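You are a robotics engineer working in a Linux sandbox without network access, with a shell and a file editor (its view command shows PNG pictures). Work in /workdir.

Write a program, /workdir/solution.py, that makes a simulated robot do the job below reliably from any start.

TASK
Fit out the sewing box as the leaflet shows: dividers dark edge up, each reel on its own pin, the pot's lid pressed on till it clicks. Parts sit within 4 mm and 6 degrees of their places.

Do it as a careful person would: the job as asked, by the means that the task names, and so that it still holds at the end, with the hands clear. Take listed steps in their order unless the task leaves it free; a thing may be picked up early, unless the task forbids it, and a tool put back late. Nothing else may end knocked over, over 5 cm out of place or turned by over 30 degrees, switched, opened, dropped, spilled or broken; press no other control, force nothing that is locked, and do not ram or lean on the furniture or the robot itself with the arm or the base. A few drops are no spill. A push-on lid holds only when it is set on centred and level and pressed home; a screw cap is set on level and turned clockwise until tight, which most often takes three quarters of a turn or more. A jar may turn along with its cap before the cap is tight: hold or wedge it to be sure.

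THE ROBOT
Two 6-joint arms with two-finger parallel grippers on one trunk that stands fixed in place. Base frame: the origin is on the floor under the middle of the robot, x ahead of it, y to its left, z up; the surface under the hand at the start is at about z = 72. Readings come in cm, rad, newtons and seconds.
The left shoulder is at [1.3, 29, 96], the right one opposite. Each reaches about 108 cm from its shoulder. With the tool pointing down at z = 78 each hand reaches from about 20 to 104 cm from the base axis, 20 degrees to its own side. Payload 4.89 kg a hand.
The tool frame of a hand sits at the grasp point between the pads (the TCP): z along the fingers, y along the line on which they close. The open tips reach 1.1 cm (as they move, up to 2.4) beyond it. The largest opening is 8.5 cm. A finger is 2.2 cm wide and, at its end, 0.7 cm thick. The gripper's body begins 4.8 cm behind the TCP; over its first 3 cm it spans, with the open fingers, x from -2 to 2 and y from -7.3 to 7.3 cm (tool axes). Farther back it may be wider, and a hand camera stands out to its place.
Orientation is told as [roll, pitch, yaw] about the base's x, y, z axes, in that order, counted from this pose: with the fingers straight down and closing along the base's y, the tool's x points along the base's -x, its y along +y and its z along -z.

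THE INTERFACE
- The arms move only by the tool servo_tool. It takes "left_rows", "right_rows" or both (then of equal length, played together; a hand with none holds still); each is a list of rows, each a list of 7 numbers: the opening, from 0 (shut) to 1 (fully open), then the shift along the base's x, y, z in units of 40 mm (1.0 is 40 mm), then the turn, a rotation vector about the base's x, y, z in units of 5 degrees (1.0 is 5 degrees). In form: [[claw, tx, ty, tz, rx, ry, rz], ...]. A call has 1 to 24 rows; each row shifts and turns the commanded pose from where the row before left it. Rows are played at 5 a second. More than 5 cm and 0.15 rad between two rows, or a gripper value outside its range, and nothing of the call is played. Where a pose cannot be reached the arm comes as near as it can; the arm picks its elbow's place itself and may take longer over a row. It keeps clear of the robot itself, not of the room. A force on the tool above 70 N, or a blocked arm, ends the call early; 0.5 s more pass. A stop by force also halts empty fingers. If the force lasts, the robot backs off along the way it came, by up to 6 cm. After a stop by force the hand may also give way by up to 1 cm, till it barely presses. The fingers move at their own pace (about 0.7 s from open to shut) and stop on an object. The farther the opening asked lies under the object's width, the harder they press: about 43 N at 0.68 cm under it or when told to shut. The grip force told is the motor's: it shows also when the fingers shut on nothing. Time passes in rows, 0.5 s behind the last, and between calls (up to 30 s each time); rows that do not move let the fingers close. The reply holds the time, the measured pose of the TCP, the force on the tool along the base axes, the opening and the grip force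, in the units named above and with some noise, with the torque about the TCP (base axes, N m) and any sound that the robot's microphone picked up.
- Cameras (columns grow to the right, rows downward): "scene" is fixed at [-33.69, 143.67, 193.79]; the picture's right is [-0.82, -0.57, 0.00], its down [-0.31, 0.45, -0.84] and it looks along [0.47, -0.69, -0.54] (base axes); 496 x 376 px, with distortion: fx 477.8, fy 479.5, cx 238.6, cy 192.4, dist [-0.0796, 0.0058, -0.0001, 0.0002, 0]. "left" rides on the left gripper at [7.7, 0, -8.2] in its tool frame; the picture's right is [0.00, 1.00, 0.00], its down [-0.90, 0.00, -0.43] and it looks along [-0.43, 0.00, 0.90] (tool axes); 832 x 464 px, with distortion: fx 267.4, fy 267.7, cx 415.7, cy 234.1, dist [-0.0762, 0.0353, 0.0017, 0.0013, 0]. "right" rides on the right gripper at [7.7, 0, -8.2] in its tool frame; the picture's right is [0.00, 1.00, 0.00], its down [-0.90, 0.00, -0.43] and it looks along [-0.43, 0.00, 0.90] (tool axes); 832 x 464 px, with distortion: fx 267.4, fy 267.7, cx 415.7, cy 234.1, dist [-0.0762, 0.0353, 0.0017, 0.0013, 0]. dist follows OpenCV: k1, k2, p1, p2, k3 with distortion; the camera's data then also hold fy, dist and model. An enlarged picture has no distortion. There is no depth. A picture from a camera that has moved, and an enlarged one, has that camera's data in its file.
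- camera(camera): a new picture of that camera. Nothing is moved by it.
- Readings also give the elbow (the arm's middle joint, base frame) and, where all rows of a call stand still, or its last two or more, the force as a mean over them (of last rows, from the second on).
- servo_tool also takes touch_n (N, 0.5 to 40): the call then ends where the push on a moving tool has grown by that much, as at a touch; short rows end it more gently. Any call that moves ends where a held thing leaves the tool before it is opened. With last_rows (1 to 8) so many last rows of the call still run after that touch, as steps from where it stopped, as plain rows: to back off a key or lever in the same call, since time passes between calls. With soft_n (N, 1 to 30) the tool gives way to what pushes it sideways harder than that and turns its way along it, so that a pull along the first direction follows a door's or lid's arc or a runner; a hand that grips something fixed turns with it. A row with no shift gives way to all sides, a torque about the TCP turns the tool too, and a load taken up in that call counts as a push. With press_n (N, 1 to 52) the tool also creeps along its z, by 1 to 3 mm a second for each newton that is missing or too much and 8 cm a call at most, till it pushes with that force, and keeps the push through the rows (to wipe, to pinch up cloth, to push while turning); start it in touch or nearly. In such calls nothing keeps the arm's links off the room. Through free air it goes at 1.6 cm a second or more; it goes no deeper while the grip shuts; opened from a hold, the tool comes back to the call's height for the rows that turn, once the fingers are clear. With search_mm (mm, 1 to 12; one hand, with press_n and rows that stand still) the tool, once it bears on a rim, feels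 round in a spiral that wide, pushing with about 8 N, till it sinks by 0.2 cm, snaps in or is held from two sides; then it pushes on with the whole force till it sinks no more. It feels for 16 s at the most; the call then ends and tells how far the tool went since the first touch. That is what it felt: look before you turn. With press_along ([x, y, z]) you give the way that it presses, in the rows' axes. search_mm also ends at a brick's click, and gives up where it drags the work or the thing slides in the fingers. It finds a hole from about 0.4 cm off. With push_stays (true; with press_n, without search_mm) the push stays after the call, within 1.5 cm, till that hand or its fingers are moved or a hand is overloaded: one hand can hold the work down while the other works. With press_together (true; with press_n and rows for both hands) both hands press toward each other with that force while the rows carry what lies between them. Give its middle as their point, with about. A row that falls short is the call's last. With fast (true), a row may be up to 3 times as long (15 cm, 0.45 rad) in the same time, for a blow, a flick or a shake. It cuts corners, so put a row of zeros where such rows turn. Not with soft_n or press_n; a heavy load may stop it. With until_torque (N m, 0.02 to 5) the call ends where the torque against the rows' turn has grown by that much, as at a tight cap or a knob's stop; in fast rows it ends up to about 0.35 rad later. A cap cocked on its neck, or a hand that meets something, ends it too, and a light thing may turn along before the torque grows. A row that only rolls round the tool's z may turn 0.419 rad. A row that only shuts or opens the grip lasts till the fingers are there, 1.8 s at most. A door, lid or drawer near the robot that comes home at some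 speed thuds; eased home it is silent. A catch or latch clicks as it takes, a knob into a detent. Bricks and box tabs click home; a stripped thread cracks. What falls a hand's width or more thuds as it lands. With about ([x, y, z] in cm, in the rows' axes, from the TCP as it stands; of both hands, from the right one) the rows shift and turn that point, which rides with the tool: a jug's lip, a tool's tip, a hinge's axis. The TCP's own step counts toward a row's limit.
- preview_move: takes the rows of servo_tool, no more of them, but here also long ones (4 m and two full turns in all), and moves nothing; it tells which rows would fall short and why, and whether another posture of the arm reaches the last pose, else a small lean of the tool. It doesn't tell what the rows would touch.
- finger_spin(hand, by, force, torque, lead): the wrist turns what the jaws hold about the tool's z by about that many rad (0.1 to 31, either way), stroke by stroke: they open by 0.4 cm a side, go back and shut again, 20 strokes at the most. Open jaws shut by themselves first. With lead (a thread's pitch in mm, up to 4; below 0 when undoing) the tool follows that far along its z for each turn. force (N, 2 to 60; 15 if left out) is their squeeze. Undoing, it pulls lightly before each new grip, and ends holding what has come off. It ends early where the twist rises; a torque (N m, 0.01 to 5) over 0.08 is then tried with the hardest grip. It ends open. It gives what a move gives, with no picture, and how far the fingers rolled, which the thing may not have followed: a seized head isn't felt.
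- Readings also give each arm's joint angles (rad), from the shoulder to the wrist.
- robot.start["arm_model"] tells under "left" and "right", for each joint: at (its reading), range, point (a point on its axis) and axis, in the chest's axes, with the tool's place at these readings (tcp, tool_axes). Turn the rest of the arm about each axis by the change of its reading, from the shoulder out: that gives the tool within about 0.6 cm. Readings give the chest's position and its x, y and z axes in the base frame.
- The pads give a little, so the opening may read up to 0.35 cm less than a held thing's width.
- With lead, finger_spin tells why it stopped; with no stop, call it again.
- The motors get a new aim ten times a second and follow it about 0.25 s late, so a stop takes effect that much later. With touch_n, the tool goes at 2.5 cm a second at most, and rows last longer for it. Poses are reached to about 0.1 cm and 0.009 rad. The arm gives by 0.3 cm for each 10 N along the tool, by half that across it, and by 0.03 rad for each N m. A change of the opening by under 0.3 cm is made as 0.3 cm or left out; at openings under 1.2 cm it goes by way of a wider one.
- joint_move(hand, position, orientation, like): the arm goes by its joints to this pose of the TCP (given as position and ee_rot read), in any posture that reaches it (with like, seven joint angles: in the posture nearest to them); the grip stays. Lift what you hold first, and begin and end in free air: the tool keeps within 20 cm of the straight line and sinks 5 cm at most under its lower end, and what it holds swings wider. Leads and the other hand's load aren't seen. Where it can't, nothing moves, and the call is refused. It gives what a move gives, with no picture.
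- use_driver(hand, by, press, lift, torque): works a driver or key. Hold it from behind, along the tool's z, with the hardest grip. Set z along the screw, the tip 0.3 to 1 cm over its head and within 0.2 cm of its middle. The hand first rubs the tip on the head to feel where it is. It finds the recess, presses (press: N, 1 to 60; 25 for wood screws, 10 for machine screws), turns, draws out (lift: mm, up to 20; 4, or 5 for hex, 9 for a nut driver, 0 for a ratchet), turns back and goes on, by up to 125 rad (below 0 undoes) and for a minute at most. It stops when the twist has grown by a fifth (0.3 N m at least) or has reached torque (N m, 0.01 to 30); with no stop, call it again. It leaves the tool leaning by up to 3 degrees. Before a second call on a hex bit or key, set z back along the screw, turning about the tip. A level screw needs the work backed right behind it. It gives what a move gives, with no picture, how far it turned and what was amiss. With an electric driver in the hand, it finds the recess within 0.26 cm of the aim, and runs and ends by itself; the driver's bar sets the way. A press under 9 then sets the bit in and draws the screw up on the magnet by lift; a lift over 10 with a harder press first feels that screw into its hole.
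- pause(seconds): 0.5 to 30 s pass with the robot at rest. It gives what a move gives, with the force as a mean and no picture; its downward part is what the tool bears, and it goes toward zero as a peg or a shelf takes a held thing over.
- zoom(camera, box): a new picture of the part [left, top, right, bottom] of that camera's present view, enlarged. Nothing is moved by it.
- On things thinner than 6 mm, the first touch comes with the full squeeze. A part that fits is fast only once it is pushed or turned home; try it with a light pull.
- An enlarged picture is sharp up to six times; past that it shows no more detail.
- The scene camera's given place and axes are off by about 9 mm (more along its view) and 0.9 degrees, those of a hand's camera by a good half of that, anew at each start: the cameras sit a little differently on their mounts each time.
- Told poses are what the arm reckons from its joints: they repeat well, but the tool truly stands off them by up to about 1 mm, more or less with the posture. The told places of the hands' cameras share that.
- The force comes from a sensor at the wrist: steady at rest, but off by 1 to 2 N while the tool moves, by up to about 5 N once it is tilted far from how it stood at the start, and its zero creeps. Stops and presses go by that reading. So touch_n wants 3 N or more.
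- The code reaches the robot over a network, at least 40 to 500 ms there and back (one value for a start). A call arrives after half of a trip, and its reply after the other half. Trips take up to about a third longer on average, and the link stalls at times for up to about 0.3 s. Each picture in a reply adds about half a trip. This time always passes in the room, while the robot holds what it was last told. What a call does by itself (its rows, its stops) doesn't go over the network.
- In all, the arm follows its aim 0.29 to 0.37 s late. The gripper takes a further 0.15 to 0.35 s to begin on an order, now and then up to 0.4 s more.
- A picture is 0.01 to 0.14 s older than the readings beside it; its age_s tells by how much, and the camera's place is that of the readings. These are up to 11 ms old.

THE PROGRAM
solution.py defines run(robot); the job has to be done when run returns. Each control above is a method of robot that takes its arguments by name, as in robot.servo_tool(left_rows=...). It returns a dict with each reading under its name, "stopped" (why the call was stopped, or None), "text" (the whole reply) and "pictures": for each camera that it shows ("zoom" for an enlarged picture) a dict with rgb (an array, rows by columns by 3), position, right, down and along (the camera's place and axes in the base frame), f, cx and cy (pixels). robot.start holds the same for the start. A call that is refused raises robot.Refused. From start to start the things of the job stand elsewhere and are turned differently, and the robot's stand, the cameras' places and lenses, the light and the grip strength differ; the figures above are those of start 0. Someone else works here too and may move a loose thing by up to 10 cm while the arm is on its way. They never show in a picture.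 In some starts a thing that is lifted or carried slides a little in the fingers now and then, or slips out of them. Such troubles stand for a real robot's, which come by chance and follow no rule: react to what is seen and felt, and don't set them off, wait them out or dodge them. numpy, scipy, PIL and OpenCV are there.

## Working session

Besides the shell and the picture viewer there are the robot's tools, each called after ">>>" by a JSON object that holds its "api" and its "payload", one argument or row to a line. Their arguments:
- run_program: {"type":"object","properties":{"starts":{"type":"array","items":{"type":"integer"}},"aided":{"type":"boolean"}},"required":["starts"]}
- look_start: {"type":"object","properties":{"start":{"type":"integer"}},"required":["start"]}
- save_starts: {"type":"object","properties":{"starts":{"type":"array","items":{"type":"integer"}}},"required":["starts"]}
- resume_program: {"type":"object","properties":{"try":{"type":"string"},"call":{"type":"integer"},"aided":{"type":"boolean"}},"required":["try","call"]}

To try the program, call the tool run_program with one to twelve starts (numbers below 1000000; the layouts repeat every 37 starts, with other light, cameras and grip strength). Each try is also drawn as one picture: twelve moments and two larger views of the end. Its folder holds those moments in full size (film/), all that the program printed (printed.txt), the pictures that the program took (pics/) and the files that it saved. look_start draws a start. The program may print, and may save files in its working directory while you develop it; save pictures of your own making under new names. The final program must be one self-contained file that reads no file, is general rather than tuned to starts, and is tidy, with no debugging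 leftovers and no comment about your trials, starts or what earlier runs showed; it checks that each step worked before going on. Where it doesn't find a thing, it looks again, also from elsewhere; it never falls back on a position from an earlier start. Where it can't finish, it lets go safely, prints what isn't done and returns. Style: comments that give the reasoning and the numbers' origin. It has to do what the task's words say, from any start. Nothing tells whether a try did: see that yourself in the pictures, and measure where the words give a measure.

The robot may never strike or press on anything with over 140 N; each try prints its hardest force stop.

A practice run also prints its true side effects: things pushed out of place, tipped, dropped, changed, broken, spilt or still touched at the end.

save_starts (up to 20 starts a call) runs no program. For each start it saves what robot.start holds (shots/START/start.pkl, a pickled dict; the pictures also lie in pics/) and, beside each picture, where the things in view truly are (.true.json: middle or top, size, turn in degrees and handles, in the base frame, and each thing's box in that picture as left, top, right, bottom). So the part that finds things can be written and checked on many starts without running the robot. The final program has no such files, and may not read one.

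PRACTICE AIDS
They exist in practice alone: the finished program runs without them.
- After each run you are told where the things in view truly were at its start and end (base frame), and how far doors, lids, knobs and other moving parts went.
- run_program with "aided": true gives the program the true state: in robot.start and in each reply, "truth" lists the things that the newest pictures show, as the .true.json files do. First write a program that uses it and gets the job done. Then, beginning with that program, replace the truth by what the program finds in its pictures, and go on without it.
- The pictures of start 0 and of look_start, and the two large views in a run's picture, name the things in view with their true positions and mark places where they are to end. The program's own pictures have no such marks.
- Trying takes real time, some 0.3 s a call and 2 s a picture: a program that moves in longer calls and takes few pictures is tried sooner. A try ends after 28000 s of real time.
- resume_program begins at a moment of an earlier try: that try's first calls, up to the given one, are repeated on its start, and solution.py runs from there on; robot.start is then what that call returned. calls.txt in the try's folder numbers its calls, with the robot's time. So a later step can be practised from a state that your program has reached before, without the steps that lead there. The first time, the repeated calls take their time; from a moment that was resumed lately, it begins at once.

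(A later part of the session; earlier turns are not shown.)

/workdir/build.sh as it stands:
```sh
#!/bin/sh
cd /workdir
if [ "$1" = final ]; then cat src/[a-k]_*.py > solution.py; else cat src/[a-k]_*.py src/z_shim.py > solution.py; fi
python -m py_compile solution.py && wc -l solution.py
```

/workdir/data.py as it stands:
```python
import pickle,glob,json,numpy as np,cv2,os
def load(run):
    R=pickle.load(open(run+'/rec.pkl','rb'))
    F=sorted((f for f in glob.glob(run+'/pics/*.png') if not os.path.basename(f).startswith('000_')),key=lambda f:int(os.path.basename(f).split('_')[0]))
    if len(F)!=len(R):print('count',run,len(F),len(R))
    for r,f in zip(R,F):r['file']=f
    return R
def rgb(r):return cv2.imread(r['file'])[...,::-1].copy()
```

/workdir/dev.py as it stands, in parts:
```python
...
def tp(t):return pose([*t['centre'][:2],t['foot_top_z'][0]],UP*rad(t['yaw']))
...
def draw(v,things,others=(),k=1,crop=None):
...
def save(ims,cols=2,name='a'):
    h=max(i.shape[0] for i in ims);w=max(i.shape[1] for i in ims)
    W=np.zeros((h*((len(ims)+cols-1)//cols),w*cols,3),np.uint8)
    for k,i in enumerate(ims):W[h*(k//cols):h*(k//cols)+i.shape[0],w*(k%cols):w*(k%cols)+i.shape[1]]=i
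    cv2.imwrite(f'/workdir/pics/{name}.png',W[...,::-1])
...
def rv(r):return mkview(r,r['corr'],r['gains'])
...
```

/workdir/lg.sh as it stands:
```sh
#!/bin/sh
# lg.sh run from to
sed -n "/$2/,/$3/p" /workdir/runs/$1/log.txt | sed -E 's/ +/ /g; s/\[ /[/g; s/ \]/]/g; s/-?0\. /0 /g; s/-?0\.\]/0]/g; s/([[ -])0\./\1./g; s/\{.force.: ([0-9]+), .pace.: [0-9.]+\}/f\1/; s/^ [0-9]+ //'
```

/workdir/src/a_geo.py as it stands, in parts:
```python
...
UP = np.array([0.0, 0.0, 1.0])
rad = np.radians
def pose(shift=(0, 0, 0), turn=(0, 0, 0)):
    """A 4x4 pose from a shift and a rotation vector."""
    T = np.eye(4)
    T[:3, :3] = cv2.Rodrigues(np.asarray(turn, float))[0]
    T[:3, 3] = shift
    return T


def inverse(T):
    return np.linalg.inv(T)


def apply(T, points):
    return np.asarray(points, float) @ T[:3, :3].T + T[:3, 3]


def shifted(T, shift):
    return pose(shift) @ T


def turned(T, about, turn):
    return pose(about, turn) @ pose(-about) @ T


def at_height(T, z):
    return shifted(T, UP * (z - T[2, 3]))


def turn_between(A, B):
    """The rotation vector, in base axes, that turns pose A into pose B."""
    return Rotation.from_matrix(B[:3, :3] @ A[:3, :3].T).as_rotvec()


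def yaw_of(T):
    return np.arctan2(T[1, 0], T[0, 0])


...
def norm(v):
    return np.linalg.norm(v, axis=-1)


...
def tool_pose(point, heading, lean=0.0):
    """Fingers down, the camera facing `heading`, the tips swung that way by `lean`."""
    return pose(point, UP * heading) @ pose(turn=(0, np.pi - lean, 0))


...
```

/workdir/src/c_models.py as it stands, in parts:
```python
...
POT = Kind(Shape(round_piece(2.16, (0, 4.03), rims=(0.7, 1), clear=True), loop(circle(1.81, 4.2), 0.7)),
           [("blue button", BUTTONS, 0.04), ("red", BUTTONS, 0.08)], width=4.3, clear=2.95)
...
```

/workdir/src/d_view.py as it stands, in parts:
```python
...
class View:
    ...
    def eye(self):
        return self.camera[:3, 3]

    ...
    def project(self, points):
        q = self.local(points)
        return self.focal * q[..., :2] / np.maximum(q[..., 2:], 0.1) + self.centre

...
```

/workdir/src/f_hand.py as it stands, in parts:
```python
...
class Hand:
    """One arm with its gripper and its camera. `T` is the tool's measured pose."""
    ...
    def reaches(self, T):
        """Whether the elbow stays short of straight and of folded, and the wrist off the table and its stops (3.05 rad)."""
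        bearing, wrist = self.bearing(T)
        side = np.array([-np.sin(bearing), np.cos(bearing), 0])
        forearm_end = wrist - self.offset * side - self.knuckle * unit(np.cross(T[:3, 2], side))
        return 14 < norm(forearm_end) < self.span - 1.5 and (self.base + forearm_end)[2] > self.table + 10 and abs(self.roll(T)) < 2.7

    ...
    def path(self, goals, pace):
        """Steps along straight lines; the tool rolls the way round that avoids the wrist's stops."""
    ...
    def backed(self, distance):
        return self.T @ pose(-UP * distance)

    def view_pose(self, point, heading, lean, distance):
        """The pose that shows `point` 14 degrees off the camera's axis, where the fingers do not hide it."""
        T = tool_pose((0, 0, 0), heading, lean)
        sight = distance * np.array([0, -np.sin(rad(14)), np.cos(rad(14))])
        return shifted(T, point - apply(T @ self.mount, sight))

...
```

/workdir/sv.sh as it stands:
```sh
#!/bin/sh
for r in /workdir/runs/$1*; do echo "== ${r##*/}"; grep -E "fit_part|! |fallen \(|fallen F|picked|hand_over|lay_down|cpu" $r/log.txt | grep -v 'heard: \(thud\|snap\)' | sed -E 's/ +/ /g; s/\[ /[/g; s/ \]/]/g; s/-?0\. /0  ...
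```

View /workdir/runs/020_start1/film.png

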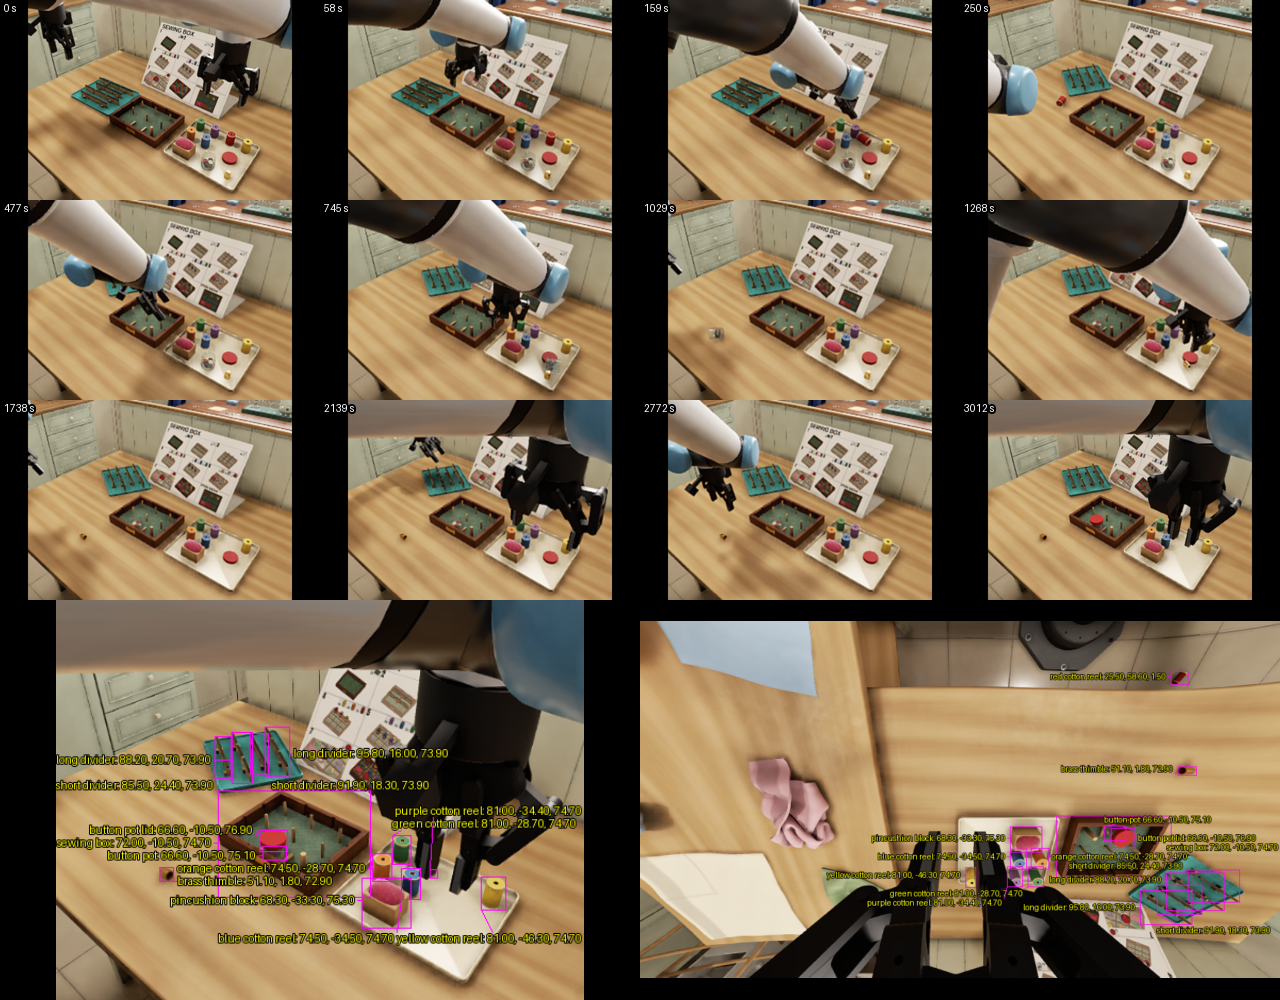

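```bash
cd /workdir && cat dev.py | head -40; ls shots | tr '\n' ' '; cat > kin.py <<'E'
from dev import *
import pickle
class FakeRobot:
    def __init__(s,n): s.start=pickle.load(open(f'/workdir/shots/{n}/start.pkl','rb')); s.Refused=KeyError
def fk(st,name,q):
    m=st['arm_model'][name]; T=np.eye(4); pts=[]
    for a,p,ax,x in zip(m['at'],m['point'],m['axis'],q):
        pts.append(apply(T,p)+st['chest position'])
        T=T@turned(np.eye(4),np.array(p,float),np.array(ax)*(x-a))
    E=pose(m['tcp']); ta=m['tool_axes']; E[:3,:3]=np.array([ta[k] for k in 'xyz'] if isinstance(ta,dict) else ta).T
    return pose(st['chest position'])@T@E, np.array(pts)
def ik(st,name,q,T):
    f=lambda q:(lambda X: np.r_[(X-T)[:3,3]/30,turn_between(X,T)])(fk(st,name,q)[0])
    r=least_squares(f,q); return r.x, r.cost
def follow(h,st,q,goals,pace=3,show=True):
    T=h.T
    for s,t in h.path(goals,pace):
        T=shifted(turned(T,T[:3,3],t),s); q,c=ik(st,h.name,q,T)
        if show: print(T[:3,3].round(0),np.delete(q,2).round(2),'%.4f'%c,fk(st,h.name,q)[1][4].round(0),h.reaches(T))
    h.T=T; return q
E
cat > k1.py <<'E'
from kin import *
r=FakeRobot(2); st=r.start; h=Hand(r,'left'); print(h.base,h.span,h.offset,h.knuckle,h.length); print(st['arm_model']['left'].keys(), np.array(st['arm_model']['left']['range']).round(2).tolist())
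R=pickle.load(open('runs/020_start2/rec.pkl','rb'))
rec=[x for x in R if x['call']<86][-1]; box=rec['box']; seat=rec['parts']['red reel'][0]
spot=apply(box@seat,(-26.6,-31.02,-1)); print(spot,apply(inverse(box),spot))
fw=yaw_of(box)+np.pi/2
for turn in (0,30,-30,60,-60,85,-85): print(turn,h.reaches(tool_pose(spot+UP*4.4,fw+rad(turn),rad(65))))
turn=next(t for t in (0,30,-30,60,-60,85,-85) if h.reaches(tool_pose(spot+UP*4.4,fw+rad(t),rad(65))))
T=tool_pose(spot+UP*4.4,fw+rad(turn),rad(65))
q=np.array(st['left_joint angles']); print(q)
q=follow(h,st,q,[tool_pose((72.8,37.2,92),fw+rad(80),rad(-20))],show=False)
q=follow(h,st,q,[at_height(T,92),T],pace=5)
q=follow(h,st,q,[h.backed(4),shifted(h.backed(4),UP*12)],pace=5); print()
q=follow(h,st,q,[h.view_pose(spot+UP*2,fw,rad(5),23)])
E
python k1.py
```

```text
import glob
for f in sorted(glob.glob('/workdir/src/[a-k]_*.py')):exec(compile(open(f).read(),f,'exec'))
from data import *
import time,sys
from scipy.optimize import least_squares
np.set_printoptions(precision=3,suppress=True,linewidth=170)
def mkview(r,corr=np.eye(4),gains=np.ones(3)):
    p=dict(r['pic']);p['rgb']=rgb(r)
    if 'dist' in p:
        K=np.array([[p['f'],0,p['cx']],[0,p['fy'],p['cy']],[0,0,1]]);K2=K.copy();K2[1,1]=p['f']
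        p['rgb']=cv2.undistort(p['rgb'],K,np.array(p['dist']),None,K2)
    v=View(p,corr,gains,r['T'],r['opening']);v.raw=p['rgb'];v.rec=r;return v
def tp(t):return pose([*t['centre'][:2],t['foot_top_z'][0]],UP*rad(t['yaw']))
def truth(r,name):return [tp(t) for t in r['truth'] if t['name']==name]
def draw(v,things,others=(),k=1,crop=None):
    im=cv2.resize(v.raw,None,fx=k,fy=k,interpolation=cv2.INTER_CUBIC);allp=[]
    for i,(sh,T) in enumerate(things):
        P,n,m,w=v.match(sh,T,list(others)+[t for j,t in enumerate(things) if j!=i],.08)[:4]
        for p,e in zip(v.project(P),m):
            q=((p+.5)*k-.5);allp.append(q)
            cv2.circle(im,tuple(int(x) for x in np.round(q*8)),8,(0,255,0) if abs(e)<.04 else (255,0,255),-1,cv2.LINE_AA,3)
    if crop and allp:
        a=np.array(allp);c=(a.min(0)+a.max(0))/2;s=crop/(np.ptp(a,axis=0).max()*1.3+10)
        im=cv2.warpAffine(im,np.array([[s,0,crop/2-s*c[0]],[0,s,crop/2-s*c[1]]]),(crop,crop))
    return im[::-1,::-1].copy()
def save(ims,cols=2,name='a'):
    h=max(i.shape[0] for i in ims);w=max(i.shape[1] for i in ims)
    W=np.zeros((h*((len(ims)+cols-1)//cols),w*cols,3),np.uint8)
    for k,i in enumerate(ims):W[h*(k//cols):h*(k//cols)+i.shape[0],w*(k%cols):w*(k%cols)+i.shape[1]]=i
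    cv2.imwrite(f'/workdir/pics/{name}.png',W[...,::-1])
class Dims:
    def __init__(s,sh):
        s.sh=sh;s.rows={};s.sid=np.concatenate([[i]*len(q.edges) for i,q in enumerate(sh.solids)]).astype(int);s.cnt=np.zeros((len(sh.edges),2))
    def add(s,v,T,others=(),reach=.12):
        P,N,M,W,I=v.match(s.sh,T,others,reach);N=N@T[:3,:3];P=apply(inverse(T),P)
        for p,n,m,i in zip(P,N,M,I):
            s.cnt[i]+=[1,abs(m)<.05]
            if not np.isfinite(m):continue
            e=s.sh.edges[i];so=s.sh.solids[s.sid[i]];r=np.zeros(6)
            if len(so.planes)==6:
0 1 10 11 12 13 14 15 16 17 18 19 2 20 21 22 23 24 25 26 27 28 29 3 30 31 32 33 34 35 36 4 5 6 7 8 9 [ 5.98 42.01 96.01] 81.69378039214732 -13.401428999999998 9.994780000000006 24.20508
dict_keys(['at', 'range', 'point', 'axis', 'slides', 'tcp', 'tool_axes']) [[-2.97, 2.97], [-1.66, 1.95], [0.0, 0.0], [0.03, 2.86], [-1.15, 4.76], [-2.97, 2.97], [-3.05, 3.05]]
[45.472 19.981 71.966] [ 24.02 -21.2    0.  ]
0 True
30 True
-30 False
60 True
-60 False
85 True
-85 False
[-1.276 -0.141  0.     1.976  1.836  1.571 -1.278]
[71. 36. 92.] [-0.2   0.41  1.7   2.19  1.34  1.88] 0.0000 [ 56.  52. 115.] True
[69. 35. 92.] [-0.15  0.4   1.7   2.13  1.44  1.83] 0.0000 [ 56.  49. 116.] True
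[67. 34. 92.] [-0.09  0.38  1.71  2.09  1.54  1.78] 0.0000 [ 56.  46. 116.] True
[65. 32. 92.] [-0.03  0.36  1.73  2.08  1.64  1.74] 0.0000 [ 55.  43. 116.] True
[63. 31. 92.] [0.03 0.34 1.76 2.08 1.75 1.71] 0.0000 [ 54.  40. 116.] True
[61. 30. 92.] [0.1  0.32 1.81 2.1  1.86 1.68] 0.0000 [ 52.  37. 116.] True
[59. 29. 92.] [0.17 0.31 1.86 2.13 1.96 1.65] 0.0000 [ 51.  34. 115.] True
[57. 27. 92.] [0.24 0.29 1.91 2.18 2.07 1.63] 0.0000 [ 48.  31. 114.] True
[55. 26. 92.] [0.32 0.28 1.98 2.24 2.18 1.6 ] 0.0000 [ 46.  28. 112.] True
[53. 25. 92.] [0.39 0.27 2.04 2.32 2.28 1.57] 0.0000 [ 43.  26. 110.] True
[51. 24. 92.] [0.47 0.27 2.11 2.41 2.39 1.54] 0.0000 [ 40.  24. 108.] True
[49. 22. 92.] [0.55 0.29 2.18 2.53 2.49 1.49] 0.0000 [ 37.  22. 106.] True
[47. 21. 92.] [0.62 0.32 2.25 2.69 2.6  1.44] 0.0000 [ 34.  21. 103.] True
[45. 20. 92.] [0.7  0.38 2.32 2.9  2.7  1.35] 0.0000 [ 30.  21. 100.] True
[45. 20. 88.] [0.7  0.49 2.33 3.02 2.7  1.35] 0.0000 [30. 21. 96.] True
[45. 20. 84.] [0.7  0.61 2.32 3.14 2.7  1.35] 0.0000 [30. 21. 92.] True
[45. 20. 80.] [0.7  0.74 2.3  3.24 2.7  1.35] 0.0000 [30. 21. 88.] True
[45. 20. 76.] [0.7  0.86 2.27 3.34 2.7  1.35] 0.0000 [30. 21. 85.] True
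[43. 17. 78.] [0.78 0.75 2.28 3.06 2.71 1.54] 0.0000 [29. 18. 88.] True
[43. 17. 82.] [0.78 0.63 2.3  2.95 2.71 1.54] 0.0000 [29. 18. 92.] True
[43. 17. 86.] [0.78 0.51 2.31 2.84 2.71 1.54] 0.0000 [29. 18. 96.] True
[43. 17. 90.] [0.78 0.39 2.3  2.72 2.71 1.54] 0.0000 [ 29.  18. 100.] True

[43. 18. 90.] [0.74 0.34 2.31 2.73 2.59 1.46] 0.0000 [ 30.  20. 102.] True
[44. 18. 90.] [0.68 0.28 2.31 2.73 2.47 1.4 ] 0.0000 [ 31.  21. 103.] True
[44. 19. 90.] [0.63 0.23 2.31 2.7  2.34 1.34] 0.0000 [ 31.  23. 105.] True
[45. 19. 89.] [0.56 0.18 2.31 2.67 2.22 1.28] 0.0000 [ 32.  25. 107.] True
[45. 20. 89.] [0.49 0.14 2.3  2.62 2.1  1.22] 0.0000 [ 33.  27. 108.] True
[45. 20. 89.] [0.42 0.11 2.28 2.56 1.98 1.17] 0.0000 [ 34.  28. 109.] True
[46. 20. 89.] [0.35 0.09 2.26 2.5  1.86 1.11] 0.0000 [ 36.  30. 111.] True
[46. 21. 89.] [0.28 0.08 2.24 2.42 1.75 1.05] 0.0000 [ 37.  32. 112.] True
[47. 21. 89.] [0.21 0.09 2.21 2.34 1.64 0.99] 0.0000 [ 38.  34. 112.] True
```

```bash
cd /workdir && ./build.sh final && cat >> solution.py <<'E'

def run(robot):
    np.set_printoptions(precision=2, suppress=True, linewidth=200)
    print(robot.start['text'][:700])
    r = robot.camera(camera='scene')
    r = robot.zoom(camera='left', box=[0,0,832,464])
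    for k in range(4):
        r = robot.servo_tool(left_rows=[[.6+.13*k,0,0,0,0,0,0]])
        print(r['left_position'], r['left_joint angles'], r['left_wrist_force'], r['stopped'])
E
```

```text
1715 solution.py
```

>>> {"api": "resume_program", "payload": {
  "try": "020_start2",
  "call": 84
}}

```text
start 2: the program ran to its end; ended at 193 s after 6 calls; force stops 1, the hardest at 170 N; side effects: none; picture: runs/021_start2/film.png
truly, at the start (base frame, cm): sewing box middle [43.7, 51.9, 74.7], turned -45.0 degrees; long divider middle [25.0, 69.5, 73.9], turned -45.0 degrees; short divider middle [21.8, 66.4, 73.9], turned -45.0 degrees; long divider middle [31.2, 75.7, 73.9], turned -45.0 degrees; short divider middle [28.1, 72.6, 73.9], turned -45.0 degrees; red cotton reel middle [71.8, 35.7, 74.7], turned -45.0 degrees; orange cotton reel middle [58.8, 39.5, 74.7], turned -45.0 degrees; yellow cotton reel middle [75.9, 31.6, 74.7], turned -45.0 degrees; green cotton reel middle [63.4, 44.1, 74.7], turned -45.0 degrees; blue cotton reel middle [62.9, 35.4, 74.7], turned -45.0 degrees; purple cotton reel middle [67.5, 40.0, 74.7], turned -45.0 degrees; pincushion block middle [55.2, 33.3, 75.3], turned -45.0 degrees; button pot middle [61.6, 26.9, 74.6], turned -45.0 degrees; brass thimble middle [66.3, 22.0, 73.6], turned -45.0 degrees; button pot lid middle [69.3, 28.7, 73.1], turned -45.0 degrees; divider tray middle [26.5, 71.1, 72.8], turned -45.0 degrees
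truly, at the end (base frame, cm): sewing box middle [43.7, 51.9, 74.7], turned -45.0 degrees; long divider middle [25.0, 69.5, 73.9], turned -45.0 degrees; short divider middle [21.8, 66.4, 73.9], turned -45.0 degrees; long divider middle [31.2, 75.7, 73.9], turned -45.0 degrees; short divider middle [28.1, 72.6, 73.9], turned -45.0 degrees; red cotton reel middle [45.4, 20.1, 74.2], turned 94.0 degrees; orange cotton reel middle [58.8, 39.5, 74.7], turned -45.0 degrees; yellow cotton reel middle [76.1, 31.3, 74.7], turned -43.0 degrees; green cotton reel middle [63.4, 44.1, 74.7], turned -45.0 degrees; blue cotton reel middle [62.9, 35.4, 74.7], turned -45.0 degrees; purple cotton reel middle [67.5, 40.0, 74.7], turned -45.0 degrees; pincushion block middle [55.2, 33.3, 75.3], turned -45.0 degrees; button pot middle [61.6, 26.9, 74.6], turned -45.0 degrees; brass thimble middle [66.3, 22.0, 73.6], turned -45.0 degrees; button pot lid middle [69.3, 28.7, 73.1], turned -45.0 degrees; notions tray middle [64.7, 32.9, 72.8], turned -45.0 degrees
time: 184.4
left_position: [41.53, 16.12, 90.23]
left_ee_rot: [0.005, -1.131, 0.771]
left_wrist_force: [-0.3, -0.2, -1.4]
left_wrist_torque: [0.14, -0.28, -0.03]
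left_opening: 4.88
left_gripper_force: 0.0
left_joint angles: [0.824, 0.367, 0.0, 2.281, 2.58, 2.702, 1.642]
left_elbow: [15.82, 30.32, 135.69]
right_position: [45.99, -50.0, 107.97]
right_ee_rot: [0.0, 0.0, 0.0]
right_wrist_force: [0.6, -1.0, 0.9]
right_wrist_torque: [0.14, 0.08, 0.0]
right_opening: 8.52
right_gripper_force: 0.1
right_joint angles: [-0.532, -0.246, 0.0, 1.946, 1.7, 1.571, -0.532]
right_elbow: [-2.59, -36.1, 137.19]
left joints allow a turn about the tool's z of: [0.0, -1.396]
chest position: [-0.02, 0.01, 96.01]
ch
[41.53, 16.12, 90.21] [0.824, 0.367, 0.0, 2.281, 2.58, 2.702, 1.642] [-0.6, -0.4, -1.5] None
[41.53, 16.12, 90.21] [0.824, 0.367, 0.0, 2.281, 2.58, 2.702, 1.642] [-0.4, -0.6, -1.3] None
[41.53, 16.12, 90.21] [0.824, 0.367, 0.0, 2.281, 2.58, 2.702, 1.642] [-0.5, -0.5, -1.0] None
[41.45, 16.54, 83.14] [0.866, 0.801, 0.0, 2.29, 3.084, 3.005, 2.035] [37.2, 9.5, -55.8] stopped in row 1 (left hand): the force on the tool passed its limit at 170 N (the readings are from after the stop); the commanded pose is now the measured one
```

```bash
cd /workdir && ./sv.sh 020_start18; ./sv.sh 020_start2 | grep -v "STOP\|TROUBLE\|reach"; ./lg.sh 020_start1 'fit_part thim' 'fit_part lid' | grep -v "preview\|locate [^t]\|box" | cut -c1-150 | sed -n '8,75p'
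```

```text
== 020_start18
c22 fit_part red reel
c66 fallen [24.47 8.56 9.31][-179.9 -.1 135.1] tilt 180 true tilt 0 err [-.02 -.04 .]
c77 picked [39.28 -67.54 81.55][-180 0 120.] w 2.92 lean 0 flat False cost .01
c77 lay_down red reel
c95 fallen [-23.95 -21.01 .03][0 -.1 150.7] tilt 0 true tilt 0 err [-.03 0 .02]
c119 fit_part green reel
c159 fallen [17.43 7.6 2.01][90.3 0 117.1] tilt 90 true tilt 90 err [.02 -.01 -.01]
c166 picked [42.67 -64.78 75.7][180 -20 72.1] w 2.91 lean 65 flat False cost .41
c166 lay_down green reel
c184 fallen [-24.13 -21.17 .04][-.2 -.3 135.] tilt 0 true tilt 0 err [.06 .01 .03]
c205 fit_part blue reel
c245 fallen [19.13 2.02 9.34][180 0 135.1] tilt 180 true tilt 0 err [.03 -.02 .03]
c253 picked [38.43 -59.12 81.57][180 0 135.] w 2.92 lean -0 flat False cost .00
c253 lay_down blue reel
c271 fallen [-24. -21.07 .04][0 0 134.9] tilt 0 true tilt 0 err [.05 -.01 .02]
c294 fit_part pincushion
c330 fallen [19.44 -4.11 .52][.2 0 -94.1] tilt 0 true tilt 0 err [.01 -.03 -.01]
c351 fit_part button pot
c391 fallen [25.62 -4.59 4.69][180 .2 -163.2] tilt 180 true tilt 0 err [-.01 .04 -.02]
c400 ! STOP stopped in row 8 right hand: the held thing left the tool; the commanded pose is now the measured one
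c400 ! TROUBLE it slipped out of the fingers
c429 fallen [25.6 -5.17 .7][0 -.3 90.] tilt 0 true tilt 0 err [-.01 -.01 .19]
c449 fit_part thimble
c491 fallen [22.3 -4.81 .51][.4 -.2 90.] tilt 0 true tilt 0 err [0 .02 .02]
c513 fit_part lid
c547 fallen [25.98 2.19 .53][0 .5 90.] tilt 0 true tilt 0 err [.02 0 -.01]
c584 cpu 131.229486301
== 020_start2
c21 fit_part red reel
c65 fallen [30.51 10.46 2.06][90.4 0 82.2] tilt 90 true tilt 90 err [-.01 .02 .01]
c75 picked [72.83 37.25 75.73][180 -20 -53.2] w 2.91 lean 65 flat False cost .29
c75 lay_down red reel
c148 fallen [23.89 -21.06 -.02][0 -.5 90.] tilt 1 true tilt 180 err [.04 0 .01]
c168 fit_part green reel
c206 fallen [17.76 7.58 2.06][90.3 0 90.2] tilt 90 true tilt 90 err [.01 .07 .01]
c216 picked [61.86 44.34 75.73][180 -20 -45.2] w 2.91 lean 65 flat False cost .30
c216 lay_down green reel
c302 fallen [23.52 -20.25 .12][.1 0 -5.4] tilt 0 true tilt 180 err [-.01 .08 .04]
c325 fit_part blue reel
c363 fallen [16.17 1.26 1.68][7.4 6.9 46.8] tilt 10 true tilt 10 err [.02 .06 .03]
c370 picked [56.34 40.94 78.26][180 0 136.] w 2.94 lean 10 flat False cost .02
c370 lay_down blue reel
c387 fallen [23.95 -21.04 4.47][179.9 0 45.4] tilt 180 true tilt 0 err [.05 .03 .05]
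c411 fit_part pincushion
c441 fallen [20.88 -4.58 .54][.4 -.1 91.7] tilt 0 true tilt 0 err [0 .08 .01]
c463 fit_part button pot
c502 fallen [21.54 -4.78 2.62][87.4 .1 -88.3] tilt 87 true tilt 90 err [-.08 .12 -.02]
c511 picked [52.7 35.87 76.29][180 -20 -43.6] w 4.31 lean 65 flat False cost .24
c511 lay_down button pot
c635 fit_part thimble
c705 fallen [25.82 -5.07 .51][.5 .2 90.] tilt 0 true tilt 0 err [.03 .01 .]
c726 fit_part lid
c755 fallen [30.53 1.04 .55][.3 .6 90.] tilt 1 true tilt 0 err [-.02 .06 -.]
c766 cpu 135.92105214
c1443 look 120 recheck
c1443 track part .97 [-.02 -.04 -.01][0 0 0]
c1444 jaws (1.2000000000000002,) F[.7 -.7 .3] M[.09 .09 0] op 1.81 z 3.37
c1446 recover thimble
c1447 jaws (2.96,) F[.6 -.5 -.2] M[.08 .09 -.01] op 3.00 z 10.80
c1451 survey
c1454 look 122 survey
c1457 look 123 survey
c1457 locate thimble .71[82.2 -48. 72.5] .63[82.8 -48.4 72.] .50[71.1 -44.1 72.] .49[71. -44.1 72.]
c1457 salvage thimble
c1457 find_fallen thimble
c1460 look 124 look_round
c1463 look 125 look_round
c1466 look 126 look_round
c1466 fit part .30 [-.31 -.08 -.24][3. 8. .2]
c1466 find_fallen thimble
c1469 look 127 look_round
c1472 look 128 look_round
c1475 look 129 look_round
c1475 locate thimble .59[71.3 -43.5 73.2] .55[71.3 -43.4 73.1] .53[71.2 -43.4 73.1] .50[70.7 -44.3 72.]
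c1478 look 130 look_round
c1481 look 131 look_round
c1484 look 132 look_round
c1484 fit part .58 [-.02 -.07 0][-3.8 2.1 -.1]
c1484 locate thimble .76[70.4 -45.2 73.4] .74[70.4 -45.2 73.3] .54[70.4 -44.7 74.] .50[70.3 -45.1 73.8]
c1484 fallen ('[34.78 -1.51 1.38][89.3 -.6 -116.3]', 'tilt 89 true tilt 90 err [-.03 .04 -.03]')
c1484 fallen ('[34.78 -1.51 1.38][89.3 -.6 -116.3]', 'tilt 89 true tilt 90 err [-.03 .04 -.03]')
c1484 pick_up thimble
c1487 settle F[1.2 -.1 .5] M[.06 .16 -.05] op 2.63 z 10.97
c1488 feel True {'pace': .4} F[.2 .1 3.8] M[.05 .05 -.01] op 2.63 z 4.22
c1489 picked None
c1489 find_fallen thimble
c1492 look 133 look_round
c1495 look 134 look_round
c1498 look 135 look_round
c1498 fit part .80 [.02 .02 0][.3 -.4 0]
c1498 locate thimble .59[71.1 -43.8 72.7] .57[71.3 -43.3 73.4] .50[70.6 -44.4 72.3] .47[70.8 -45.5 72.9]
c1498 fallen ('[34.77 -1.53 1.4][89.6 -.6 -116.7]', 'tilt 90 true tilt 90 err [-.04 .04 -.02]')
c1498 pick_up thimble
c1500 settle F[.6 -.9 -.4] M[.14 .08 -.01] op 3.00 z 11.04
c1501 feel True {'pace': .4} F[.4 -.7 .6] M[.11 .05 .01] op 3.00 z 3.96
c1502 picked None
c1502 find_fallen thimble
c1505 look 136 look_round
c1508 look 137 look_round
c1511 look 138 look_round
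c1511 fit part .78 [0 0 .01][.1 -.1 0]
c1511 locate thimble .58[71.3 -43.4 73.4] .51[71.1 -43.8 72.7] .50[70.7 -45.4 73.] .48[70.8 -44.2 72.3]
c1511 fallen ('[34.76 -1.53 1.4][89.8 -.6 -116.8]', 'tilt 90 true tilt 90 err [-.04 .05 -.03]')
c1511 pick_up thimble
c1514 settle F[.8 -.4 .1] M[.09 .12 -.03] op 2.59 z 11.07
c1515 feel True {'pace': .4} F[.9 -.1 1.3] M[.1 .08 -.05] op 2.59 z 4.22
c1516 picked None
c1516 find_fallen thimble
c1519 look 139 look_round
c1522 look 140 look_round
c1525 look 141 look_round
c1525 fit part .79 [.01 .01 -.01][.5 -.3 0]
c1525 locate thimble .59[71.4 -43.4 73.1] .52[71.2 -43.8 72.6] .49[70.6 -44.2 72.3] .48[70.9 -44.1 72.4]
c1525 fallen ('[34.76 -1.54 1.41][90.2 -.6 -117.1]', 'tilt 90 true tilt 90 err [-.04 .05 -.02]')
c1525 pick_up thimble
c1527 settle F[.7 -.5 -.4] M[.08 .1 -.01] op 3.00 z 11.02
c1528 feel True {'pace': .4} F[.8 -.5 -.6] M[.09 .1 0] op 3.00 z 3.98
c1529 picked None
c1529 find_fallen thimble
c1532 look 142 look_round
c1535 look 143 look_round
c1538 look 144 look_round
```

```bash
cd /workdir && ./lg.sh 020_start1 'fit_part thim' 'fit_part lid' | grep -v "preview\|box\|look_round\|settle\|find_fallen" | grep -v "locate [^tl]\|locate left" | cut -c1-150 | sed -n '12,18p;48,105p'; cat show.py
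```

```text
c1451 survey
c1454 look 122 survey
c1457 look 123 survey
c1457 locate lid .96[74.6 -43.8 72.4] .65[74.8 -43.9 72.]
c1457 locate thimble .71[82.2 -48. 72.5] .63[82.8 -48.4 72.] .50[71.1 -44.1 72.] .49[71. -44.1 72.]
c1457 salvage thimble
c1466 fit part .30 [-.31 -.08 -.24][3. 8. .2]
c1538 pick_up thimble
c1542 feel False {'pace': .4} F[.4 -1.2 4.3] M[.13 .18 -.08] op 2.59 z 4.19
c1543 feel True f4 F[.9 -.5 1.6] M[.12 .15 -.06] op 2.59 z 4.21
c1544 picked None
c1553 fit part .70 [-.03 .01 -.03][.3 .8 0]
c1553 locate thimble .61[71.4 -43.4 73.1] .57[70.8 -45.4 72.8] .51[71.1 -43.9 72.6] .50[71. -44. 72.5]
c1553 fallen ('[34.77 -1.5 1.42][90 -.6 -115.8]', 'tilt 90 true tilt 90 err [-.03 .05 -.01]')
c1553 pick_up thimble
c1556 feel False {'pace': .4} F[1.7 .5 -.8] M[-.07 .16 -.05] op 2.96 z 3.96
c1557 feel True f4 F[1. .6 -.1] M[-.08 .06 -.04] op 2.96 z 3.50
c1559 jaws (np.float64(1.2075887860964776),) F[.7 .3 -1.] M[-.04 .04 -.02] op 2.18 z 3.61
c1561 picked ('[70.33 -43.45 75.21][180 20 154.1]', 'w 2.20 lean 20 flat False cost 1.68')
c1561 lay_down thimble
c1562 release_at thimble
c1565 feel False {'pace': .4} F[.9 .2 -1.3] M[0 .05 0] op 2.18 [-15.57 17.67 -1.51][89.9 -.5 180]
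c1566 feel True f4 F[1.5 0 -1.] M[.01 .14 .01] op 2.18 [-15.57 17.7 -2.5][89.9 -.5 180]
c1568 jaws (2.68,) F[1.6 .4 -1.2] M[-.02 .13 -.03] op 2.74 z 3.17
c1569 jaws (4.24,) F[1.8 .4 -1.1] M[-.04 .18 -.03] op 4.25 z 3.17
c1570 take thimble
c1572 plan right [-.29 0 3.09][180 10 180]
c1573 look 148 recheck
c1573 track part .20 [.02 .88 0][0 0 0]
c1573 ! TROUBLE it is no longer where it was
c1573 recover thimble
c1574 jaws (5.88,) F[1.6 1.9 -1.1] M[-.09 -.05 -.26] op 5.92 z 9.85
c1578 survey
c1581 look 150 survey
c1584 look 151 survey
c1584 salvage thimble
c1602 fit part .00 [1.43 .68 .08][6.1 3.9 .2]
c1602 fallen False
c1602 survey
c1605 look 158 survey
c1608 look 159 survey
c1608 locate lid .89[74.7 -43.7 72.4] .59[75. -43.8 72.]
c1608 salvage thimble
c1617 fallen False
c1617 survey
c1620 look 163 survey
c1623 look 164 survey
c1623 locate lid .88[74.6 -43.8 72.5] .54[74.8 -43.9 72.]
c1623 salvage thimble
c1641 fit part .26 [.03 .26 0][1.4 1.8 0]
c1641 fallen False
c1641 survey
c1644 look 171 survey
c1647 look 172 survey
c1647 salvage thimble
c1665 fit part .00 [.06 -.61 .76][-18.6 -.5 .1]
c1665 fallen False
c1665 survey
c1668 look 179 survey
c1671 look 180 survey
c1671 locate lid .95[74.7 -43.7 72.4] .71[75. -43.6 72.1]
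c1671 locate thimble .44[80.8 -46.9 72.5] .40[80.8 -45.7 72.5] .38[80.8 -46.9 72.] .38[81.3 -45.6 72.]
c1671 salvage thimble
c1689 fit part .42 [-.18 -.03 .01][8.5 -9.9 -.7]
c1689 locate thimble .46[80.6 -45.6 71.9]
from dev import *
R=load('runs/'+sys.argv[1]);ims=[]
for a in sys.argv[2:]:
    r=R[int(a.rstrip('r'))];v=rv(r);ims.append(label(v.raw[::-1,::-1] if a[-1]=='r' else draw(v,scene(r)),f"{a} {r['tag']} {r['part']}"))
save(ims)
```

```bash
cd /workdir && python show.py 020_start1 133r 134r 152r 153r && python -c "
import cv2;a=cv2.imread('pics/a.png');cv2.imwrite('pics/a.png',cv2.resize(a,None,fx=1300/a.shape[1],fy=1300/a.shape[1],interpolation=cv2.INTER_AREA))"
```

```text
(no output)
```

View /workdir/pics/a.png

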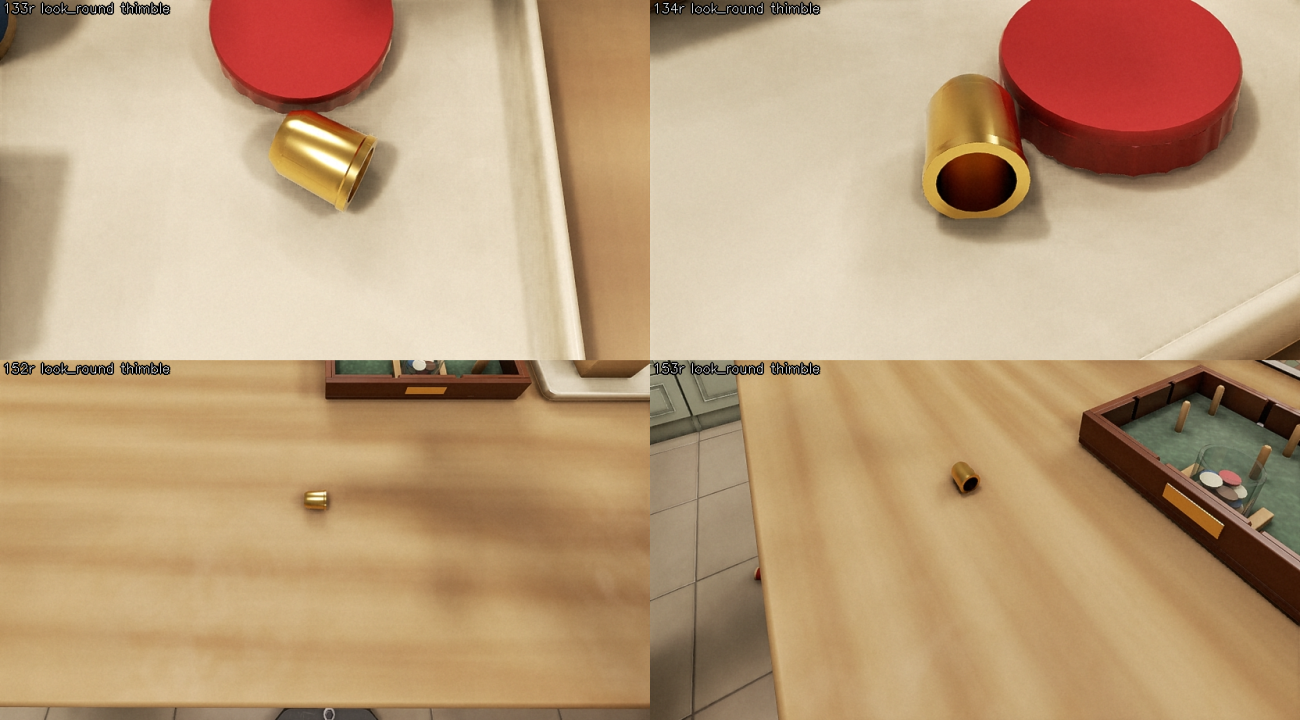

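```bash
cd /workdir && sed -n '40,200p' dev.py | grep -A6 "^def rv\|^def scene\|^def label"; grep "look_round" runs/020_start2/log.txt | awk '{print $2,$4}' | tr '\n' ' '; echo; grep "look_round" runs/020_start18/log.txt | awk '{print $2,$4}' | tr '\n' ' '; echo;  ./lg.sh 020_start18 'fit_part butt' 'slipped' | grep "locate button\|fit part"; ./lg.sh 020_start2 'fit_part butt' 'picked' | grep "locate button\|fit part"; ./lg.sh 020_start1 'fit_part butt' 'fit_part thi' | grep "locate button\|fit part\|fallen (\|look_round" | tr '\n' ';'
```

```text
def rv(r):return mkview(r,r['corr'],r['gains'])
TN={'pincushion':'pincushion block','thimble':'brass thimble','lid':'button pot lid'}
def tname(n):return TN.get(n,n.split(' ',1)[1] if 'divider' in n else n.replace('reel','cotton reel'))
def scene(r,but=None):
    th=[(BOX.shape,r['box'])] if r['box'] is not None else []
    for n,(seat,X,F) in r['parts'].items():
        sh=PARTS[n].kind.shape
        if n==but:continue
        if n==r['part'] and r['held'] is not None:th.append((sh,r['T']@r['held']))
        elif F is not None:th.append((sh,r['box']@F))
--
def label(im,t):im=im.copy();cv2.putText(im,str(t),(3,16),0,.55,(0,0,0),3);cv2.putText(im,str(t),(3,16),0,.55,(255,255,255),1);return im
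c50 14 c53 15 c56 16 c59 17 c62 18 c65 19 c142 23 c145 24 c148 25 c191 36 c194 37 c197 38 c200 39 c203 40 c206 41 c296 46 c299 47 c302 48 c348 61 c351 62 c354 63 c357 64 c360 65 c363 66 c381 67 c384 68 c387 69 c435 80 c438 81 c441 82 c487 93 c490 94 c493 95 c496 96 c499 97 c502 98 c699 107 c702 108 c705 109 c749 120 c752 121 c755 122 
c51 14 c54 15 c57 16 c60 17 c63 18 c66 19 c89 20 c92 21 c95 22 c143 33 c146 34 c149 35 c152 36 c155 37 c159 38 c178 39 c181 40 c184 41 c228 52 c231 53 c235 54 c238 55 c241 56 c245 57 c265 58 c268 59 c271 60 c319 71 c326 72 c330 73 c380 84 c387 85 c391 86 c418 90 c425 91 c429 92 c478 103 c487 104 c491 105 c540 116 c543 117 c547 118 
c377 locate button pot .90[29.2 -59.1 72.5] .71[29.3 -59.2 72.1] .61[29.1 -59. 72.] .45[29.1 -58.8 72.5]
c391 fit part .77 [-.03 .01 .15][-.2 -.2 0]
c391 locate button pot .97[29.2 -59.1 76.7] .96[29.2 -59.1 76.7] .96[29.2 -59.1 76.7]
c493 locate button pot .55[53.5 34.1 76.6] .45[52.8 36.6 73.5] .45[54.9 34.5 73.4] .45[55.5 33.3 74.4]
c502 fit part .47 [.11 .12 .03][.2 -2.4 0]
c502 locate button pot .70[55.4 33.3 74.6] .69[55.4 33.3 74.6] .40[54.7 33.5 75.6] .38[54.5 34.8 72.8]
c1214 locate button pot .84[67.6 -39.7 72.5] .64[67.7 -39.8 72.] .36[71.6 -34.1 72.5];c1242 look 87 look_round;c1245 look 88 look_round;c1248 look 89 look_round;c1248 locate button pot .62[69.4 -44.3 74.7] .51[69.5 -44.3 75.] .47[68.6 -46.5 73.3] .42[69. -44.4 75.4];c1251 look 90 look_round;c1254 look 91 look_round;c1257 look 92 look_round;c1257 fit part .69 [.36 -.07 .13][-.4 -5.9 0];c1257 locate button pot .41[69.2 -44.3 75.9] .37[69.4 -44.3 75.9];c1257 fallen ('[33.76 -2.06 2.68][89.9 0 111.5]', 'tilt 90 true tilt 90 err [-.01 -.08 -.05]');c1278 look 93 look_round;c1281 look 94 look_round;c1284 look 95 look_round;c1284 fit part .80 [0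 -.18 -.18][-5.1 -.4 0];c1284 locate button pot 1.00[50.9 1.6 76.2] 1.00[50.9 1.6 76.2] 1.00[50.9 1.6 76.2] .99[50.9 1.6 76.2];c1284 fallen ('[-12.09 -21.03 4.21][179.9 0 -146.3]', 'tilt 180 true tilt 0 err [-.09 .04 -.02]');c1304 look 96 look_round;c1307 look 97 look_round;c1310 look 98 look_round;c1310 fit part .23 [-.25 .76 -.12][10.3 3.7 .3];c1310 locate button pot .73[51.6 1.9 74.1] .70[51.6 1.9 74.1] .58[51.5 1.9 74.3] .56[51.5 1.9 74.3];c1310 fallen ('[-12.32 -20.37 2.16][87.7 .1 -58.7]', 'tilt 88 true tilt 90 err [-.12 .06 .01]');c1333 look 99 look_round;c1336 look 100 look_round;c1339 look 101 look_round;c1339 fit part .72 [.09 -.04 -.21][-3.6 -.4 0];c1339 locate button pot .84[50.9 1.8 76.2] .82[50.9 1.8 76.2] .53[51.1 1.5 72.1] .40[50.6 1.3 76.];c1339 fallen ('[-12.23 -21.05 4.2][-179.9 .3 -84.5]', 'tilt 180 true tilt 0 err [-.09 -.02 -.03]');c1359 look 102 look_round;c1362 look 103 look_round;c1365 look 104 look_round;c1365 fit part .13 [.47 -.12 .01][2.3 -9. -.2];c1368 look 105 look_round;c1371 look 106 look_round;c1374 look 107 look_round;c1374 locate button pot .80[50.9 2.1 74.2] .52[48.3 2.1 73.3] .52[48.4 4.8 73.9] .48[50.9 2.1 74.3];c1377 look 108 look_round;c1380 look 109 look_round;c1383 look 110 look_round;c1383 fit part .70 [.01 -.02 .01][-.6 -.3 0];c1383 locate button pot .72[51. 2. 74.1] .69[50.9 2.1 74.1] .61[50.9 2. 74.3] .41[48.4 4.8 73.9];c1383 fallen ('[-12.45 -20.98 2.15][88.9 .1 -52.7]', 'tilt 89 true tilt 90 err [-.11 .07 -.04]');c1383 fallen ('[-12.45 -20.98 2.15][88.9 .1 -52.7]', 'tilt 89 true tilt 90 err [-.11 .07 -.04]');c1404 look 111 look_round;c1407 look 112 look_round;c1410 look 113 look_round;c1410 fit part .81 [-.08 .09 -.27][-4.6 0 0];c1410 fallen ('[-12.27 -21.18 .19][-.2 -.3 120.2]', 'tilt 0 true tilt 0 err [-.06 .02 .16]');c1428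 fit part .76 [0 .01 .03][0 0 0];c1428 fit part .76 [0 0 .01][0 0 0];c1428 fit part .90 [-.01 0 .01][0 0 0];c1437 fit part .89 [-.02 -.01 .08][0 -.8 0];
```

```bash
cd /workdir && cat > p1.py <<'E'
from dev import *
R=load('runs/020_start1');ims=[]
for idx in ((93,94,95),(108,109,110)):
  for i in idx:
    r=R[i];v=rv(r);t=[t for t in r['truth'] if t['name']=='button pot'][0]
    c=v.project(np.array(t['centre']));s=v.focal/norm(np.array(t['centre'])-v.eye)*3.4;k=200/s
    im=draw(v,[(POT.shape,tp(t))]) if i<100 else v.raw[::-1,::-1]
    ims.append(cv2.warpAffine(im[::-1,::-1].copy(),np.array([[k,0,200-k*c[0]],[0,k,200-k*c[1]]]),(400,400))[::-1,::-1])
save(ims,3)
for i in (152,153,154,133,127,128):
    r=R[i];v=rv(r);t=[t for t in r['truth'] if t['name']=='brass thimble'][0]
    c=v.project(np.array(t['centre']));s=v.focal/norm(np.array(t['centre'])-v.eye)
    hsv=cv2.cvtColor(v.image,cv2.COLOR_RGB2HSV);y,x=np.mgrid[:hsv.shape[0],:hsv.shape[1]];d=np.hypot(x-c[0],y-c[1])/s
    print(i,'in',np.percentile(hsv[d<.8],[10,30,50,70,90],axis=0).T.round(2).tolist());print('   out',np.percentile(hsv[(d>1.6)&(d<9)],[2,50,98],axis=0).T.round(2).tolist())
E
python p1.py
```

```text
152 in [[34.5, 38.74, 41.93, 44.23, 48.96], [0.2, 0.35, 0.49, 0.65, 0.76], [124.17, 150.15, 189.05, 220.14, 243.97]]
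   out [[30.18, 36.5, 38.17], [0.37, 0.43, 0.53], [159.27, 198.47, 208.26]]
153 in [[23.8, 31.61, 35.25, 36.87, 37.76], [0.67, 0.69, 0.72, 0.79, 0.85], [49.56, 129.85, 142.46, 148.83, 159.97]]
   out [[32.99, 36.77, 38.41], [0.39, 0.44, 0.5], [178.33, 194.8, 204.08]]
154 in [[32.97, 36.52, 37.82, 39.76, 45.21], [0.33, 0.58, 0.65, 0.7, 0.77], [116.6, 142.76, 164.68, 185.13, 229.51]]
   out [[29.79, 35.1, 38.28], [0.39, 0.46, 0.53], [155.91, 199.51, 215.23]]
133 in [[32.9, 38.18, 40.49, 45.42, 60.01], [0.06, 0.45, 0.63, 0.67, 0.78], [159.92, 175.47, 198.18, 234.6, 254.8]]
   out [[1.9, 39.73, 41.94], [0.16, 0.2, 0.75], [119.2, 219.27, 238.0]]
127 in [[37.84, 40.32, 42.25, 44.58, 47.05], [0.17, 0.32, 0.47, 0.6, 0.68], [154.0, 174.14, 199.69, 232.04, 249.62]]
   out [[2.13, 38.39, 41.95], [0.06, 0.14, 0.71], [113.67, 220.61, 242.12]]
128 in [[20.83, 34.14, 36.13, 38.4, 41.51], [0.51, 0.64, 0.69, 0.73, 0.91], [77.64, 128.61, 143.25, 162.81, 193.73]]
   out [[2.42, 39.41, 211.41], [0.17, 0.26, 0.8], [47.87, 182.12, 211.93]]
```

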